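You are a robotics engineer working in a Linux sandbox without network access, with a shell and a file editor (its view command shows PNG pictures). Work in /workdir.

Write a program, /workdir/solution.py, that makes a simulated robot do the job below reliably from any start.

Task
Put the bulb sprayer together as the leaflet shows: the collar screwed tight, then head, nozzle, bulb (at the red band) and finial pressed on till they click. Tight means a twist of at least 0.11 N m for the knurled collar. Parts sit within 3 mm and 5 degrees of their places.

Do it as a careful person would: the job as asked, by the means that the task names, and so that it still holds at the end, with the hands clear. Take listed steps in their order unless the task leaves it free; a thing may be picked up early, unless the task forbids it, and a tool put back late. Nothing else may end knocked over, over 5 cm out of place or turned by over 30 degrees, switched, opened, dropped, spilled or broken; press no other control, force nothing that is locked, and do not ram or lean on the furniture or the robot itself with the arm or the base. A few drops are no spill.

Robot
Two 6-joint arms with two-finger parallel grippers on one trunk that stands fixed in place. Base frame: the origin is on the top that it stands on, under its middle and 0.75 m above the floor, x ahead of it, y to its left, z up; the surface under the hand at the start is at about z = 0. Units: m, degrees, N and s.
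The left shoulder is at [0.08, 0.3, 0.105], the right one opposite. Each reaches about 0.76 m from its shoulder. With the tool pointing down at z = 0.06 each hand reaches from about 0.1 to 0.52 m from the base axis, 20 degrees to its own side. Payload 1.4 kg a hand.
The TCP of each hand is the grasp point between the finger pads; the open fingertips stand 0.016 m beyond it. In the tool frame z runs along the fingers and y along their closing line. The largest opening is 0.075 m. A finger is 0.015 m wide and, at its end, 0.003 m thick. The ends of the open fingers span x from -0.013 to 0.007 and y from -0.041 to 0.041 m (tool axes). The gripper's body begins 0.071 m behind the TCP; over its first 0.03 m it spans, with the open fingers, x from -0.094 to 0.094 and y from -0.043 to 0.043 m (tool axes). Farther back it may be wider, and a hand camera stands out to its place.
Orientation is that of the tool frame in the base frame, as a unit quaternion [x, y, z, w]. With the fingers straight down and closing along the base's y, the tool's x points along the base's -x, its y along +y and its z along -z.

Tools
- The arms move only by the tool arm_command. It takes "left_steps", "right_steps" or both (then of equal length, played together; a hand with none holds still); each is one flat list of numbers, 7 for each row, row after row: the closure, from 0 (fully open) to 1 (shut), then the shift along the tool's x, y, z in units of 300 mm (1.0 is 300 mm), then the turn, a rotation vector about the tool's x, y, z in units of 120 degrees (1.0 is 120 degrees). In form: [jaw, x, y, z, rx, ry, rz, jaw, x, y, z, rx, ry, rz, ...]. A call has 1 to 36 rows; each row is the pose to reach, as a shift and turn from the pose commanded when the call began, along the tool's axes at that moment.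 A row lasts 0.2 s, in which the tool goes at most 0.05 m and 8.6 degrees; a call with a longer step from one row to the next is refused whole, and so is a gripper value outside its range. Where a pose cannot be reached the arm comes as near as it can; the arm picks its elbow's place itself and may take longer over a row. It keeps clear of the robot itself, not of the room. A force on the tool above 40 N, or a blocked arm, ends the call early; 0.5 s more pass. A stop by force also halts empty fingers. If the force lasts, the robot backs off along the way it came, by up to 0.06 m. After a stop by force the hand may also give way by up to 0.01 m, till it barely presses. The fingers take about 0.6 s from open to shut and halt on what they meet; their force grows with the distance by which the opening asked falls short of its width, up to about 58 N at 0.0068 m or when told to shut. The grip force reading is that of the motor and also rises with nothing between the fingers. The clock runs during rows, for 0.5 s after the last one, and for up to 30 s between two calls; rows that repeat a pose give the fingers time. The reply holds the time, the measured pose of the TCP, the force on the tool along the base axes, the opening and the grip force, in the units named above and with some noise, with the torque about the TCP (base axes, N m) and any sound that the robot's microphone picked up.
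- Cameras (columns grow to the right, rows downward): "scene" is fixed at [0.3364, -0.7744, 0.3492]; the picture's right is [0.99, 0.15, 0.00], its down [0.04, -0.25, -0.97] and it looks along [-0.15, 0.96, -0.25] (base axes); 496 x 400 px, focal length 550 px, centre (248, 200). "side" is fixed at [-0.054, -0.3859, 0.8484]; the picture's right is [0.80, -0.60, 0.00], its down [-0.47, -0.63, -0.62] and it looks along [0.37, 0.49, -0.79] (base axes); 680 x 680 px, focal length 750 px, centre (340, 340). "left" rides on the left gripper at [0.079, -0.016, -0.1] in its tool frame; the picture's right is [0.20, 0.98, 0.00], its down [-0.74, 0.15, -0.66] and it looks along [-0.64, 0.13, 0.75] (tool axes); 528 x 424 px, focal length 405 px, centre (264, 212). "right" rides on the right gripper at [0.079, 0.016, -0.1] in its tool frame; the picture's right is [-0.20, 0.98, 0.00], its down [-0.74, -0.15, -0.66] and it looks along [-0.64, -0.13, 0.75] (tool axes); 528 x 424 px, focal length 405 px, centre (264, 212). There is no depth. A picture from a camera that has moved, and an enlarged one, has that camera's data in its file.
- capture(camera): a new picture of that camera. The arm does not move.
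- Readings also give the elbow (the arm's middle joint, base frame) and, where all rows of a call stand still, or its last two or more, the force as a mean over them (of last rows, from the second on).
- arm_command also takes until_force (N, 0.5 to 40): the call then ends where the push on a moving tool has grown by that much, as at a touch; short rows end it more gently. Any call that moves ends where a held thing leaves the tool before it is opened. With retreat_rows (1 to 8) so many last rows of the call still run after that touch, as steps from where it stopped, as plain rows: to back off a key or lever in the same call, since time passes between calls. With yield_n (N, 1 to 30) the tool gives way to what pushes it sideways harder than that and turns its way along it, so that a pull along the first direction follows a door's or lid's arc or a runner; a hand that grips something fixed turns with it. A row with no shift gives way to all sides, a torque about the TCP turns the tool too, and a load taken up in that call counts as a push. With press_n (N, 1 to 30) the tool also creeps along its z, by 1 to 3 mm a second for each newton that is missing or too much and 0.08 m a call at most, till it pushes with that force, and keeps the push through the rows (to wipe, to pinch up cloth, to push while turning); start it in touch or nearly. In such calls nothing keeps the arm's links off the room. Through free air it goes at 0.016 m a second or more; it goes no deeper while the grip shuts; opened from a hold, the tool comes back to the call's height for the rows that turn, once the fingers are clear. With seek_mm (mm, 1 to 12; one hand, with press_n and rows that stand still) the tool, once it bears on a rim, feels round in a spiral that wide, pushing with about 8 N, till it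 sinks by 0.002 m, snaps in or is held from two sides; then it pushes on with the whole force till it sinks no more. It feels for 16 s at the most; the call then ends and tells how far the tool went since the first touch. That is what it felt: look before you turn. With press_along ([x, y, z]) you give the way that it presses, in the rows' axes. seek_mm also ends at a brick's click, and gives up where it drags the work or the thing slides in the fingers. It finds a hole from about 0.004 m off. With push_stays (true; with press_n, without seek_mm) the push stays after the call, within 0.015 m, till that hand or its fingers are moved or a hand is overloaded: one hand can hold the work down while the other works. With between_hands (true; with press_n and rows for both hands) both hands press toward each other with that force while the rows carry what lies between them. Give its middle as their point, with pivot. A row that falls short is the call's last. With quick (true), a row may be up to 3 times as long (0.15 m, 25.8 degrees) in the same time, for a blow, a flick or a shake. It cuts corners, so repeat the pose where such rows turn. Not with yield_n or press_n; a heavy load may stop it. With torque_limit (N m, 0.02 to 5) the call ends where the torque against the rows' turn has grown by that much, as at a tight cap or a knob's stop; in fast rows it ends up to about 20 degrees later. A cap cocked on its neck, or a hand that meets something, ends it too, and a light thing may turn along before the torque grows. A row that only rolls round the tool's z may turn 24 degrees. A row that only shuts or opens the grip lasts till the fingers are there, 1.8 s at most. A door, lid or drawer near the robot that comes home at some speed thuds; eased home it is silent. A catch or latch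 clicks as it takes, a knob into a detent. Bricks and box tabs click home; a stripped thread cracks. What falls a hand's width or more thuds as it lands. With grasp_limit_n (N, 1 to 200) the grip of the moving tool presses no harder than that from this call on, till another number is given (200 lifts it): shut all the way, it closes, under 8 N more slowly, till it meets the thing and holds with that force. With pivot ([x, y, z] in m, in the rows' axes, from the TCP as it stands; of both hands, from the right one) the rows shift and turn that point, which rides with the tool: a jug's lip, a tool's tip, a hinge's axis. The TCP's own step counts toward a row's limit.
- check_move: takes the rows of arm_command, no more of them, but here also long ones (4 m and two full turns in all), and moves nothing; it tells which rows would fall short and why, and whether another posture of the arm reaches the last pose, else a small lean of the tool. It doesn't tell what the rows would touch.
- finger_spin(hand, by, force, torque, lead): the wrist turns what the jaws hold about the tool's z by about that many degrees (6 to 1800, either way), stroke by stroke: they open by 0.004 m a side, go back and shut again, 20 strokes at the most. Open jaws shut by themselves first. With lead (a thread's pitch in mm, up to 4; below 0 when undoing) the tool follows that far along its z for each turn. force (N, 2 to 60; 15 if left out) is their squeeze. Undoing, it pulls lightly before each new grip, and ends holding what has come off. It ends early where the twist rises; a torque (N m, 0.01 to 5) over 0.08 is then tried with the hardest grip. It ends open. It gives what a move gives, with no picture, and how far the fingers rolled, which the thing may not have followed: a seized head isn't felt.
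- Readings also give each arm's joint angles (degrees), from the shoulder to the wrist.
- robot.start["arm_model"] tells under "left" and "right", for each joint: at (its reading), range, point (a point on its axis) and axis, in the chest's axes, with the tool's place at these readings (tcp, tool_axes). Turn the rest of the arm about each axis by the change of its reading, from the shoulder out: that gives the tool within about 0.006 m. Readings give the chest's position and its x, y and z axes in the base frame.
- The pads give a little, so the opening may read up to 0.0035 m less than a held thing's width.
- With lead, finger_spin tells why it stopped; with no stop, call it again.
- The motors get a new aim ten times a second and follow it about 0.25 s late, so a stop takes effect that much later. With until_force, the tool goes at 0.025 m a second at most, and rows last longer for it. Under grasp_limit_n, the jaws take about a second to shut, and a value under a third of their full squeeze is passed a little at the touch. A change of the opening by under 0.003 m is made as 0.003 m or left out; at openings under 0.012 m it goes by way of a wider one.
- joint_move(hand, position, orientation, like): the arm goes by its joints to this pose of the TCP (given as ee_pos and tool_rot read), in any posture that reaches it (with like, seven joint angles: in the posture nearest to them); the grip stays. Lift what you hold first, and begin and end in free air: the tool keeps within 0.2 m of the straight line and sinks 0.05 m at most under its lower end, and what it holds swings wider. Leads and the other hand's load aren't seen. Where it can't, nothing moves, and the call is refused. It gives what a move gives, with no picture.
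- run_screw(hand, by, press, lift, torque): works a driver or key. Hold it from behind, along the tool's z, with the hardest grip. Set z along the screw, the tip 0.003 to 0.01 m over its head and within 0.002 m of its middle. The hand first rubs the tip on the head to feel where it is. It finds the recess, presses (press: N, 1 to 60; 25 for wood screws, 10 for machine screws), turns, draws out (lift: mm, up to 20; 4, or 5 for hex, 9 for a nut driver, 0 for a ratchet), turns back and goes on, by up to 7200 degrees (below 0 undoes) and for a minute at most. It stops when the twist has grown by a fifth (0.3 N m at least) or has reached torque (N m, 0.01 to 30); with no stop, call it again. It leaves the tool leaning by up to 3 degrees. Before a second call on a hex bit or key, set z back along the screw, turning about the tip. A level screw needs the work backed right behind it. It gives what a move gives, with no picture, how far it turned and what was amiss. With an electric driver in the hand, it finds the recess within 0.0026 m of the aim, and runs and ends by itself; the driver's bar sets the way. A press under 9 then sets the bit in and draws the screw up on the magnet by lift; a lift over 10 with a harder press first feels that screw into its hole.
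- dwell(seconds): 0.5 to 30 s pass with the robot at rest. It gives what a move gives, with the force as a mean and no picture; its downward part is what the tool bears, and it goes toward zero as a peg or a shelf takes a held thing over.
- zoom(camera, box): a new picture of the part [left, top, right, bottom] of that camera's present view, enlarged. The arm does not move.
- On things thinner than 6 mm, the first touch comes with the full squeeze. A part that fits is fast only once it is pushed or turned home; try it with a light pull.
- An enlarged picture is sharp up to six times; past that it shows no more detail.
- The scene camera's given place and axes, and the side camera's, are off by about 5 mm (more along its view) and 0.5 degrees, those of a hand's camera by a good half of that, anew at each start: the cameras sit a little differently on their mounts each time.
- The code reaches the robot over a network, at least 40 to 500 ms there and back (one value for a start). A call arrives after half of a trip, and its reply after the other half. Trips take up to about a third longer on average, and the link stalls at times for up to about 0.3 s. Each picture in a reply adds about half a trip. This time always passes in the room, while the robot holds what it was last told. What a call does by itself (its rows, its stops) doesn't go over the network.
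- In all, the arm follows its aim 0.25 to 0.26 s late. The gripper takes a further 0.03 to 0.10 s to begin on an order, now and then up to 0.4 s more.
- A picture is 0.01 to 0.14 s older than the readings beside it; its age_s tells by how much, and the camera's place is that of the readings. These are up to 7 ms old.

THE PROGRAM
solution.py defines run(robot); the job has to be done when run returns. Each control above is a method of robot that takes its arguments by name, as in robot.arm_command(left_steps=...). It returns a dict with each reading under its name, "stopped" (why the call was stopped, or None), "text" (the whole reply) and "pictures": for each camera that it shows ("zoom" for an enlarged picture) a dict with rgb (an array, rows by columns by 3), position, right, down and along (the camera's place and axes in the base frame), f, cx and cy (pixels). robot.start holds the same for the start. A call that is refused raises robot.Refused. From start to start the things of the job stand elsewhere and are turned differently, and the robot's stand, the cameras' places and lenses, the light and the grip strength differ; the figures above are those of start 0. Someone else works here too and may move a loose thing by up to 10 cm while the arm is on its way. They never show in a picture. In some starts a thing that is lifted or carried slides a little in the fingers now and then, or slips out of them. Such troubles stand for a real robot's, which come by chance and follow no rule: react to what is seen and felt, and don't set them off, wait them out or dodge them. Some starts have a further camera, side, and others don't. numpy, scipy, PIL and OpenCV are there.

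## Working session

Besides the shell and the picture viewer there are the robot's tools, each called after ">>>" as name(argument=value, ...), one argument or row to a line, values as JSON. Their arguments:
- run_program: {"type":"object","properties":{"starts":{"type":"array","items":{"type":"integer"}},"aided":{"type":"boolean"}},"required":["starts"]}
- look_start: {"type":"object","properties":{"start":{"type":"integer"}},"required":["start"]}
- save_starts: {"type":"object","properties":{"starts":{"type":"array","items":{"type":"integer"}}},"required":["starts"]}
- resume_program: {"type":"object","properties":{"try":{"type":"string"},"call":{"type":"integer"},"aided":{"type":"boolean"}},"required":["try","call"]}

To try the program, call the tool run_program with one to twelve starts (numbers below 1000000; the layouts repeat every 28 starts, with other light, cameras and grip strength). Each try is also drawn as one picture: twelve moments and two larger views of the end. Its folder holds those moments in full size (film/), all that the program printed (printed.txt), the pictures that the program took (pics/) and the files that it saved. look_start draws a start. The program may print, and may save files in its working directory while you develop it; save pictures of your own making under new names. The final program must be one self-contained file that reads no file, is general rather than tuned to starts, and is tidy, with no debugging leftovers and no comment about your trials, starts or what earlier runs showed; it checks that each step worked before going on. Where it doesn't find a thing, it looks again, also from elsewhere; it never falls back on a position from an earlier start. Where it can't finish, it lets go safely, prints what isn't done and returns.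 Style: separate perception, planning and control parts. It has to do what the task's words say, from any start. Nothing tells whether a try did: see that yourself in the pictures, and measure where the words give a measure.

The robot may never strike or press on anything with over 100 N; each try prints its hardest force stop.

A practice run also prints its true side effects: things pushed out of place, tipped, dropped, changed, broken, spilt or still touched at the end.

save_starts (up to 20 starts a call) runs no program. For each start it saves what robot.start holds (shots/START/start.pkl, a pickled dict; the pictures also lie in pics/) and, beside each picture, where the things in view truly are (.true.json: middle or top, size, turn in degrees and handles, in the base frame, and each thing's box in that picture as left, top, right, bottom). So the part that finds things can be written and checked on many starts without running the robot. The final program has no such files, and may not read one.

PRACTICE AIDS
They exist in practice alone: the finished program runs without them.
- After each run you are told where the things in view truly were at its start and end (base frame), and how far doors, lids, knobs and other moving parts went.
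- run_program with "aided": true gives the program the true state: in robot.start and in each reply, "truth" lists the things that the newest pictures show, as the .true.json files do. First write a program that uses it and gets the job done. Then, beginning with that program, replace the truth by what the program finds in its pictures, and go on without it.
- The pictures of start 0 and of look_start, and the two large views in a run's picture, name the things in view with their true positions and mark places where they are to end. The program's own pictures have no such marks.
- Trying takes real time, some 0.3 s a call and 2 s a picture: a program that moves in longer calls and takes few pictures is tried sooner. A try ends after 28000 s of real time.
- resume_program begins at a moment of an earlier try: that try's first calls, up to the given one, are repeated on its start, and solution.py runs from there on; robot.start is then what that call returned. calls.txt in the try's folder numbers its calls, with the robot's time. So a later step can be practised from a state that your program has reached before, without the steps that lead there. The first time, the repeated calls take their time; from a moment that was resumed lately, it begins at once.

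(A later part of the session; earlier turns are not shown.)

```bash
cd /workdir && ls && wc -l src/*.py dev/*.py && cat src/a_head.py src/b_models.py
```

```text
__pycache__
dev
pics
runs
shots
solution.py
src
start0
tmp
  181 src/a_head.py
  234 src/b_models.py
  266 src/c_percept.py
  187 src/d_calib.py
  414 src/f_plan.py
  108 src/g_control.py
  158 src/h_job.py
   26 dev/base0.py
   31 dev/base1.py
   77 dev/dbg.py
   33 dev/kin.py
   29 dev/off.py
   20 dev/x1.py
   20 dev/x2.py
   18 dev/x3.py
   18 dev/x4.py
 1820 total
"""Puts the bulb sprayer together: ring, dip tube, collar, head, nozzle, bulb, finial.

Sections: geometry and kinematics, models of the parts, perception, planning, control, the job.
Lengths are in metres and angles in degrees unless a name or comment says otherwise.
A pose is a 4 x 4 matrix in the base frame.
"""
import copy
import functools
import itertools
from dataclasses import dataclass

import cv2
import numpy as np
from scipy.linalg import block_diag
from scipy.spatial.distance import cdist
from scipy.spatial.transform import Rotation

cv2.setNumThreads(1)

MM = 0.001
X, Y, Z = np.eye(3)
HANDS = ("left", "right")
OTHER = {"left": "right", "right": "left"}


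class Failed(Exception):
    """A step did not work."""


# ======================================================================================
# Geometry and kinematics
# ======================================================================================

def norm(v):
    return np.linalg.norm(v, axis=-1)


def unit(v):
    v = np.asarray(v, float)
    return v / np.maximum(norm(v), 1e-12)[..., None]


def angle_between(a, b):
    return float(np.degrees(np.arccos(np.clip(unit(a) @ unit(b), -1, 1))))


def turn(axis, degrees):
    """Rotation matrix (or a stack of them) about an axis."""
    return Rotation.from_rotvec(np.multiply.outer(np.radians(degrees), unit(axis))).as_matrix()


def turn_between(a, b):
    """The smallest rotation that takes direction a to direction b."""
    axis = np.cross(a, b)
    return turn(axis, angle_between(a, b)) if norm(axis) > 1e-9 else np.eye(3)


def axes(z, x):
    """Rotation with the given z axis and its x axis as near to x as can be."""
    z = unit(z)
    x = unit(x - z * np.dot(x, z))
    return np.column_stack([x, np.cross(z, x), z])


def pose(position=(0, 0, 0), rotation=np.eye(3)):
    position, rotation = np.asarray(position, float), np.asarray(rotation, float)
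    out = np.zeros(np.broadcast_shapes(position.shape[:-1], rotation.shape[:-2]) + (4, 4))
    out[..., :3, :3], out[..., :3, 3], out[..., 3, 3] = rotation, position, 1
    return out


inverse = np.linalg.inv


def apply(T, points):
    return np.asarray(points) @ T[:3, :3].T + T[:3, 3]


def shifted(T, shift):
    out = np.array(T)
    out[..., :3, 3] += shift
    return out


def twisted(T, twist, centre):
    """The pose turned about a centre by twist[3:] (radians) and shifted by twist[:3]."""
    R = Rotation.from_rotvec(twist[3:]).as_matrix()
    return pose(centre + twist[:3] + R @ (T[:3, 3] - centre), R @ T[:3, :3])


def twist_between(A, B, centre):
    """The twist about a centre that takes pose A to pose B."""
    D = B @ inverse(A)
    return np.r_[apply(D, centre) - centre, Rotation.from_matrix(D[:3, :3]).as_rotvec()]


def line_between(A, B, step=0.02, step_angle=6.0):
    """Poses on the straight way from A (left out) to B."""
    twist = twist_between(A, B, A[:3, 3])
    count = max(1, int(np.ceil(max(norm(twist[:3]) / step, np.degrees(norm(twist[3:])) / step_angle))))
    return np.array([twisted(A, twist * k / count, A[:3, 3]) for k in range(1, count + 1)])


SIDE = {"left": 1, "right": -1}
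BASE = {hand: np.array([0.06, 0.3 * side, 0.105]) for hand, side in SIDE.items()}
SHOULDER_OFFSET, UPPER_ARM, FOREARM, WRIST_DROP = 0.02, 0.264, np.array([0.245, 0, 0.06]), 0.074
WRIST_TO_TCP = np.array([0.044, 0, 0.1662])
JOINT_LOW = np.array([-148, -88, 2, -88, 2, -118.0])
JOINT_HIGH = np.array([173, 118, 175, 88, 178, 118.0])
DOWN = np.diag([-1.0, 1, -1])


def chain(hand, q):
    """Frames of the six links and of the tool for joint angles q (..., 6)."""
    q, side = np.asarray(q, float), SIDE[hand]
    steps = [(BASE[hand], Z, -side * q[..., 0]), (X * SHOULDER_OFFSET, Y, q[..., 1]),
             (Z * UPPER_ARM, Y, q[..., 2] - 90), (FOREARM, Y, q[..., 3] - 90),
             (-Z * WRIST_DROP, X, side * (q[..., 4] - 90)), (0 * Z, Z, side * q[..., 5])]
    frames, T = [], np.eye(4)
    for offset, axis, angle in steps:
        T = T @ pose(offset, turn(axis, angle))
        frames.append(T)
    return frames + [T @ pose(DOWN @ WRIST_TO_TCP, DOWN)]


def forward(hand, q):
    return chain(hand, q)[-1]


def solve_joints(hand, T):
    """Joint angles for tool poses (..., 4, 4); NaN where the arm is too short."""
    side, R = SIDE[hand], T[..., :3, :3]
    wrist = T[..., :3, 3] - R @ WRIST_TO_TCP - BASE[hand]
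    swing = np.degrees(np.arctan2(wrist[..., 1], wrist[..., 0]))
    M = turn(Z, -swing) @ R @ DOWN
    pitch = np.arctan2(M[..., 0, 2], M[..., 2, 2])
    lean = -np.degrees(np.arcsin(np.clip(M[..., 1, 2], -1, 1)))
    roll = np.degrees(np.arctan2(M[..., 1, 0], M[..., 1, 1]))
    out = norm(wrist[..., :2]) - SHOULDER_OFFSET + WRIST_DROP * np.sin(pitch)
    up = wrist[..., 2] + WRIST_DROP * np.cos(pitch)
    fore = norm(FOREARM)
    cosine = (out ** 2 + up ** 2 - UPPER_ARM ** 2 - fore ** 2) / (2 * UPPER_ARM * fore)
    bend = np.arccos(np.where(np.abs(cosine) < 1, cosine, np.nan))
    shoulder = np.degrees(np.arctan2(out, up) - np.arctan2(fore * np.sin(bend), UPPER_ARM + fore * np.cos(bend)))
    elbow = np.degrees(bend + np.arctan2(FOREARM[2], FOREARM[0]))
    return np.stack([-side * swing, shoulder, elbow, np.degrees(pitch) + 180 - shoulder - elbow,
                     90 + side * lean, side * roll], axis=-1)


def joint_margin(q):
    """Degrees to the nearest joint stop; the elbow counts as stopped before it is straight."""
    low = np.maximum(JOINT_LOW, [-999, -999, 28, -999, -999, -999])
    return np.nan_to_num(np.minimum(q - low, JOINT_HIGH - q).min(axis=-1), nan=-99)


def jacobian(hand, q):
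    """Twist of the tool about its TCP for each radian of each joint."""
    frames, side = chain(hand, q), SIDE[hand]
    spins = np.array([T[:3, :3] @ a for T, a in zip(frames, (-side * Z, Y, Y, Y, side * X, side * Z))])
    levers = frames[-1][:3, 3] - np.array([T[:3, 3] for T in frames[:6]])
    return np.hstack([np.cross(spins, levers), spins]).T, frames


LINK_MASSES = [(1, 1.2, (0, 0, 0.13)), (2, 1.0, (0.12, 0, 0.03)), (3, 0.45, (0.017, 0, -0.074)), (5, 0.7, (-0.005, 0, -0.06))]


def gravity_torques(J, frames):
    """Torque (N m) that the arm's own weight puts on each joint."""
    torque = np.zeros(6)
    for link, mass, centre in LINK_MASSES:
        lever = apply(frames[link], centre) - frames[-1][:3, 3]
        torque[:link + 1] -= 9.81 * mass * (J[2] + np.cross(J[3:].T, lever)[:, 2])[:link + 1]
    return torque


def camera_mount(hand):
    """Nominal pose of a hand's camera (x right, y down, z along) in the tool frame."""
    side = SIDE[hand]
    return pose([0.0787, -0.0164 * side, -0.1003], axes([-0.6427, 0.1332 * side, 0.7545], np.array([0.2031 * side, 0.9792, 0])))


# ======================================================================================
# Models of the parts and of the gripper
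# ======================================================================================

NONE, BRASS, SILVER, GLASS, RED, GREEN, WHITE, WOOD, DARK = range(9)


class Lathe:
    """A turned solid. Its outline is rows of radius and height (mm), from the foot outward and up,
    each with the material of the face that begins there."""

    GRID = 0.25 * MM
    REACH = 0.012

    def __init__(self, rows, placed=np.eye(4)):
        rows = np.array(rows, float)
        self.rz, self.material, self.placed = rows[:, :2] * MM, rows[:, 2].astype(int), placed
        self.along = unit(np.roll(self.rz, -1, 0) - self.rz)
        self.normal = np.column_stack([self.along[:, 1], -self.along[:, 0]])
        self.low = self.rz[:, 1].min() - self.REACH
        size = np.array([self.rz[:, 0].max(), self.rz[:, 1].max() - self.low]) + self.REACH
        cells = np.stack(np.meshgrid(*(np.arange(0, s, self.GRID) for s in size), indexing="ij"), -1) + [0, self.low]
        nearest, inside = np.full(cells.shape[:2], np.inf), np.zeros(cells.shape[:2], bool)
        for a, b in zip(self.rz, np.roll(self.rz, -1, 0)):
            if a[0] or b[0]:
                share = np.clip((cells - a) @ (b - a) / ((b - a) @ (b - a)), 0, 1)
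                nearest = np.minimum(nearest, norm(cells - a - share[..., None] * (b - a)))
            if a[1] != b[1]:
                crossing = a[0] + (cells[..., 1] - a[1]) * (b[0] - a[0]) / (b[1] - a[1])
                inside ^= ((a[1] > cells[..., 1]) != (b[1] > cells[..., 1])) & (cells[..., 0] < crossing)
        self.field = np.where(inside, -nearest, nearest).astype(np.float32)

    def distance(self, points):
        """Signed distance of points (in the part's frame) from the surface."""
        local = (points - self.placed[:3, 3]) @ self.placed[:3, :3]
        r, z = np.hypot(local[..., 0], local[..., 1]) / self.GRID, (local[..., 2] - self.low) / self.GRID
        i, j = np.minimum(r, self.field.shape[0] - 1), np.clip(z, 0, self.field.shape[1] - 1)
        return self.field[(i + 0.5).astype(int), (j + 0.5).astype(int)] + np.hypot(r - i, z - j) * self.GRID

    @staticmethod
    def _spun(rz, phi):
        rz = np.broadcast_to(rz, (len(phi), 2))
        return np.column_stack([rz[:, 0] * np.cos(phi), rz[:, 0] * np.sin(phi), rz[:, 1]])

    def edges(self, eye, spacing):
        """Edges that an eye (in the part's frame) could see, as rows of point, tangent,
        direction into the face, material of that face and material beyond the edge."""
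        eye = (eye - self.placed[:3, 3]) @ self.placed[:3, :3]
        far, bearing = np.hypot(eye[0], eye[1]), np.arctan2(eye[1], eye[0])
        found = []

        def add(rz, phi, tangent, inward, material, beyond):
            found.append(np.column_stack([self._spun(rz, phi), tangent, inward, np.tile([material, beyond], (len(phi), 1))]))

        for i, (r, z) in enumerate(self.rz):
            before, after = self.material[i - 1], self.material[i]
            end = self.rz[(i + 1) % len(self.rz)]
            if r > 0:
                phi = np.linspace(0, 2 * np.pi, max(12, int(2 * np.pi * r / spacing)), endpoint=False) + bearing
                facing = [self.normal[k, 0] * (far * np.cos(phi - bearing) - r) + self.normal[k, 1] * (eye[2] - z) > 0 for k in (i - 1, i)]
                convex = self.normal[i - 1] @ self.along[i] < 0
                crease = before != after or self.along[i - 1] @ self.along[i] < 0.6
                for use, way, material, beyond in ((facing[0] & ~facing[1] & convex, -self.along[i - 1], before, NONE),
                                                   (facing[1] & ~facing[0] & convex, self.along[i], after, NONE),
                                                   (facing[0] & facing[1] & crease, self.along[i], after, before)):
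                    if material != NONE and use.any():
                        add((r, z), phi[use], self._spun((1, 0), phi[use] + np.pi / 2), self._spun(way, phi[use]), material, beyond)
            nr, nz = self.normal[i]
            if nr > 0.1 and after != NONE and abs(nr * r - nz * (eye[2] - z)) < nr * far:
                count = max(1, int(norm(end - (r, z)) / spacing))
                rz = self.rz[i] + np.outer((np.arange(count) + 0.5) / count, end - self.rz[i])
                for sign in (1, -1):
                    phi = np.full(count, bearing + sign * np.arccos((nr * r - nz * (eye[2] - z)) / (nr * far)))
                    add(rz, phi, self._spun(self.along[i], phi), -self._spun(self.normal[i], phi), after, NONE)
        rows = np.vstack(found) if found else np.zeros((0, 11))
        R = self.placed[:3, :3]
        return np.column_stack([apply(self.placed, rows[:, :3]), rows[:, 3:6] @ R.T, rows[:, 6:9] @ R.T, rows[:, 9:]])

    def rims(self):
        """Points round each corner of the outline."""
        return apply(self.placed, np.vstack([self._spun(rz, np.radians(np.arange(0, 360, 22.5))) for rz in self.rz if rz[0]]))

    def skin(self, spacing):
        """Points spread over the surface, as rows of point, outward normal and material."""
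        found = []
        for start, end, normal, material in zip(self.rz, np.roll(self.rz, -1, 0), self.normal, self.material):
            count = max(1, round(norm(end - start) / spacing))
            for k in range(count if start[0] or end[0] else 0):
                rz = start + (end - start) * (k + 0.5) / count
                phi = np.linspace(0, 2 * np.pi, max(4, int(2 * np.pi * rz[0] / spacing)), endpoint=False) + 0.4 * k
                found.append(np.column_stack([apply(self.placed, self._spun(rz, phi)),
                                              self._spun(normal, phi) @ self.placed[:3, :3].T, np.full(len(phi), material)]))
        return np.vstack(found)


class Shape:
    """A rigid thing made of turned solids."""

    def __init__(self, *lathes, spacing=2.5 * MM):
        self.lathes = lathes
        skin = np.vstack([lathe.skin(spacing) for lathe in lathes])
        self.skin = skin[self.distance(skin[:, :3]) > -0.4 * MM]
        self.hull = np.vstack([lathe.rims() for lathe in lathes])
        self.centre = (self.hull.min(0) + self.hull.max(0)) / 2 * Z
        self.radius = norm(self.hull - self.centre).max()

    def distance(self, points):
        return np.min([lathe.distance(points) for lathe in self.lathes], axis=0)

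    def edges(self, eye, spacing):
        return np.vstack([lathe.edges(eye, spacing) for lathe in self.lathes])


def rod(radius, low, high, material=NONE, placed=np.eye(4)):
    return Lathe([(0, low, material), (radius, low, material), (radius, high, material), (0, high, NONE)], placed)


# Every part has its axis along z and is put on in the direction -z. The head's red band is at +x.
CROSS_HEIGHT, CROSS_HALF, PIN_LENGTH = 22.2 * MM, 19 * MM, 8 * MM
PIN = [(0, 0, BRASS), (1.8, 0, BRASS), (2.85, 1.8, BRASS)]
SHAPES = {
    "flacon": Shape(Lathe([(0, 0, GLASS), (24.5, 0, GLASS), (34.1, 12.7, GLASS), (35.3, 29.4, GLASS), (27, 48.7, GLASS), (13, 55.7, GLASS),
                           (9.7, 55.7, GLASS), (9.7, 78, GLASS), (5.7, 78, GLASS), (5.7, 60, NONE), (0, 60, NONE)]), spacing=5 * MM),
    "ring": Shape(Lathe([(10.6, 0, SILVER), (15.8, 0, SILVER), (16.7, 3, SILVER), (16.7, 7, SILVER), (15.8, 10, SILVER), (10.6, 10, SILVER)])),
    "tube": Shape(Lathe([(0, -60, NONE), (1.8, -60, WHITE), (1.8, -6, NONE), (4.8, -6, NONE), (4.8, 0, NONE), (9, 0, WHITE), (9, 2, WHITE),
                         (4.6, 2, BRASS), (4.6, 19, BRASS), (3.6, 20, BRASS), (0, 20, NONE)])),
    "collar": Shape(Lathe([(10.3, 0, BRASS), (13, 0, BRASS), (13.7, 4, BRASS), (13.7, 12, BRASS), (13, 16, BRASS), (5.6, 16, BRASS),
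                           (5.6, 12.8, NONE), (10.3, 12.8, NONE)])),
    "head": Shape(Lathe([(5.4, 0, BRASS), (8.3, 0, BRASS), (9, 0.7, BRASS), (9, 15.2, BRASS), (8.3, 15.9, BRASS), (0, 15.9, NONE),
                         (0, 13, NONE), (5.4, 13, BRASS)]),
                  Lathe([(0, -19, DARK), (3.2, -19, BRASS), (6.9, -19, BRASS), (7.5, -18.4, SILVER), (7.5, -11.8, BRASS), (7.5, 11.8, RED),
                         (7.5, 18.4, BRASS), (6.9, 19, BRASS), (3.2, 19, DARK), (0, 19, NONE)], pose(Z * CROSS_HEIGHT, axes(X, Z))),
                  Lathe([(0, 24, BRASS), (5.8, 24, BRASS), (5.8, 30.8, BRASS), (2.9, 30.8, BRASS), (2.9, 36.6, BRASS), (2, 37.5, BRASS), (0, 37.5, NONE)])),
    "nozzle": Shape(Lathe(PIN + [(2.85, 8, SILVER), (6.5, 8, SILVER), (6.5, 24, SILVER), (2.3, 34, SILVER), (0, 34, NONE)])),
    "bulb": Shape(Lathe(PIN + [(2.85, 8, BRASS), (6.2, 8, BRASS), (6.2, 30, RED), (8, 30, RED), (12.8, 33, RED), (17, 42, RED), (17, 66, RED),
                               (12.6, 75, RED), (8, 78, RED), (6.4, 78, BRASS), (4.6, 83, BRASS), (0, 83, NONE)]), spacing=3.5 * MM),
    "finial": Shape(Lathe([(3.4, 0, BRASS), (6, 0, BRASS), (6.5, 0.5, BRASS), (6.5, 9, GREEN), (8.5, 13.2, GREEN), (7.2, 19.4, GREEN), (2.1, 26, GREEN),
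                           (0, 26, NONE), (0, 8, NONE), (3.4, 8, BRASS)])),
}

# How far each part's axis leans when it rests on a flat top, the likeliest way first.
REST_TILTS = {"flacon": (0,), "ring": (0, 90), "tube": (83.5, 104), "collar": (0, 180, 90), "head": (101, 0), "nozzle": (90,),
              "bulb": (72, 90), "finial": (99, 81, 108, 0, 180)}


def resting(name, place, tilt, yaw, spin=0):
    """Pose of a part with its middle over a place on the top that bears it."""
    shape, R = SHAPES[name], turn(Z, yaw) @ turn(X, tilt) @ turn(Z, spin)
    return pose(place - R @ shape.centre * [1, 1, 0] - Z * (shape.hull @ R[2]).min(), R)


BOARD_TOP = 0.009
BOARD_HALF, MAT_HALF = np.array([0.115, 0.28]), np.array([0.107, 0.272])


def box_distance(points, low, high):
    beyond = np.maximum(np.asarray(low) - points, points - np.asarray(high))
    return norm(np.maximum(beyond, 0)) + np.minimum(beyond.max(-1), 0)


def box_points(low, high, spacing):
    """Points on the faces of a box."""
    grid = np.stack(np.meshgrid(*(np.linspace(a, b, 2 + int((b - a) / spacing)) for a, b in zip(low, high))), -1).reshape(-1, 3)
    return grid[box_distance(grid, low, high) > -1e-6]


def balls(points, radius=0.0):
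    return np.column_stack([points, np.broadcast_to(radius, len(points))])


# The tube's stand and the two cradles, as boxes (mm) from the middle of the board's top.
FIXTURES = [np.vstack([box_points(np.array(low) * MM, np.array(high) * MM, 3.5 * MM) for low, high in boxes]) for boxes in (
    [((42, 207, 0), (48, 213, 56)), ((42, 227, 0), (48, 233, 56)), ((33, 208, 56), (57, 232, 63))],
    [((-55, -218, 0), (-35, -212, 11)), ((-55, -209, 0), (-35, -205, 7.5))],
    [((55, -162.5, 0), (75, -154.5, 17)), ((53, -206, 0), (77, -186, 4))])]

# Where each part sits when it is on, in the flacon's frame, and how far it travels on the way there.
HEAD_SEAT = 85 * MM
SEATS = {"ring": pose(Z * 55.7 * MM), "tube": pose(Z * 78 * MM), "collar": pose(Z * 67.2 * MM), "head": pose(Z * HEAD_SEAT),
         "nozzle": pose([PIN_LENGTH - CROSS_HALF, 0, HEAD_SEAT + CROSS_HEIGHT], axes(-X, Z)),
         "bulb": pose([CROSS_HALF - PIN_LENGTH, 0, HEAD_SEAT + CROSS_HEIGHT], axes(X, Z)), "finial": pose(Z * (HEAD_SEAT + 30.8 * MM))}
TRAVEL = {"ring": 22.3 * MM, "tube": 60 * MM, "collar": 30.8 * MM, "head": 13 * MM, "nozzle": PIN_LENGTH, "bulb": PIN_LENGTH, "finial": 6.7 * MM}

# One finger's outline as its camera sees it (mm, tool axes; y counts from the pad outward).
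FINGER_OUTLINE = np.array([[7, 23.7, -51], [7, 7.6, -11.8], [7, 2.7, 15], [7, 1.5, 15.5], [7, 0.1, 15.6], [-4.5, 0.2, 15.5],
                           [-16.3, 0.2, 2], [-38.5, 1, -25], [-74.4, 5.3, -41]]) * MM
FINGER_FRONT, FINGER_TIP, FINGER_ROOT, FULL_GAP = 7 * MM, 15.7 * MM, -0.071, 0.075
FINGER_BACK = np.array([[-100, -76, -40, -17, -5], [-46, -41, -25, 2, 15.7]]) * MM
FINGER_THICKNESS = np.array([[-52, -11.8, 15.7], [24, 7.6, 2.7]]) * MM
PALM = np.array([[-100, -48, -85], [10, 48, -55]]) * MM


def gripper_distance(points, gap):
    """About how far points (tool frame) lie from the fingers and the palm."""
    x, y, z = points[..., 0], np.abs(points[..., 1]) - gap / 2, points[..., 2]
    below = (z - np.interp(x, *FINGER_BACK)) * np.where(x < FINGER_BACK[0, -1], 0.66, 1)
    beyond = np.stack([np.maximum(x - FINGER_FRONT, FINGER_BACK[0, 0] - x), np.maximum(-y, y - np.interp(z, *FINGER_THICKNESS)),
                       np.maximum(below, FINGER_ROOT - z)], -1)
    return np.minimum(norm(np.maximum(beyond, 0)) + np.minimum(beyond.max(-1), 0), box_distance(points, *PALM))


@functools.lru_cache(maxsize=64)
def gripper_points(gap, spacing):
    """Points on the fingers and the palm (tool frame)."""
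    rows = []
    for z in np.unique(np.r_[FINGER_BACK[1], np.arange(FINGER_BACK[1, 0], FINGER_TIP, spacing)]):
        back = np.interp(z, *FINGER_BACK[::-1])
        for x in np.linspace(back, FINGER_FRONT, 2 + int((FINGER_FRONT - back) / spacing)):
            rows += [(x, side * (gap / 2 + y), z) for side in (1, -1) for y in (0, np.interp(z, *FINGER_THICKNESS))]
    return np.vstack([rows, box_points(*PALM, 2 * spacing)])


def arm_balls(hand):
    """Balls that cover an arm behind its palm: the link that carries each, and its centre and radius."""
    rods = [(0, (0, 0, -70), (0, 0, 0), 55, 2), (1, (0, 0, 60), (0, 0, 264), 43, 5), (2, (5, 0, 25), (5, 0, 25), 55, 1),
            (2, (70, 0, 60), (245, 0, 60), 37, 5),
            (3, (0, 0, -74), (60, 0, -74), 38, 2), (3, (45, 0, -25), (45, 0, -25), 36, 1), (6, (-44, 0, -135), (-44, 0, -100), 38, 2),
            (6, (0, 0, -108), (60, -12 * SIDE[hand], -108), 14, 4), (6, (86, -16 * SIDE[hand], -104), (86, -16 * SIDE[hand], -104), 23, 1)]
    rows = np.vstack([np.column_stack([np.full(count, link), np.linspace(a, b, count) * MM, np.full(count, radius * MM)])
                      for link, a, b, radius, count in rods])
    return rows[:, 0].astype(int), rows[:, 1:4], rows[:, 4]


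ARM_BALLS = {hand: arm_balls(hand) for hand in HANDS}
MAST = np.array([[0, 0, 0.02, 0.06], [-0.01, 0, 0.08, 0.05], [-0.03, 0, 0.14, 0.04], [-0.055, 0, 0.2, 0.04]])


def ball_centres(hand, frames):
    """Centres (..., ball, 3) of an arm's balls for its link frames."""
    links, centres, _ = ARM_BALLS[hand]
    T = np.stack(frames, -3)[..., links, :, :]
    return np.einsum("...kij,kj->...ki", T[..., :3, :3], centres) + T[..., :3, 3]
```

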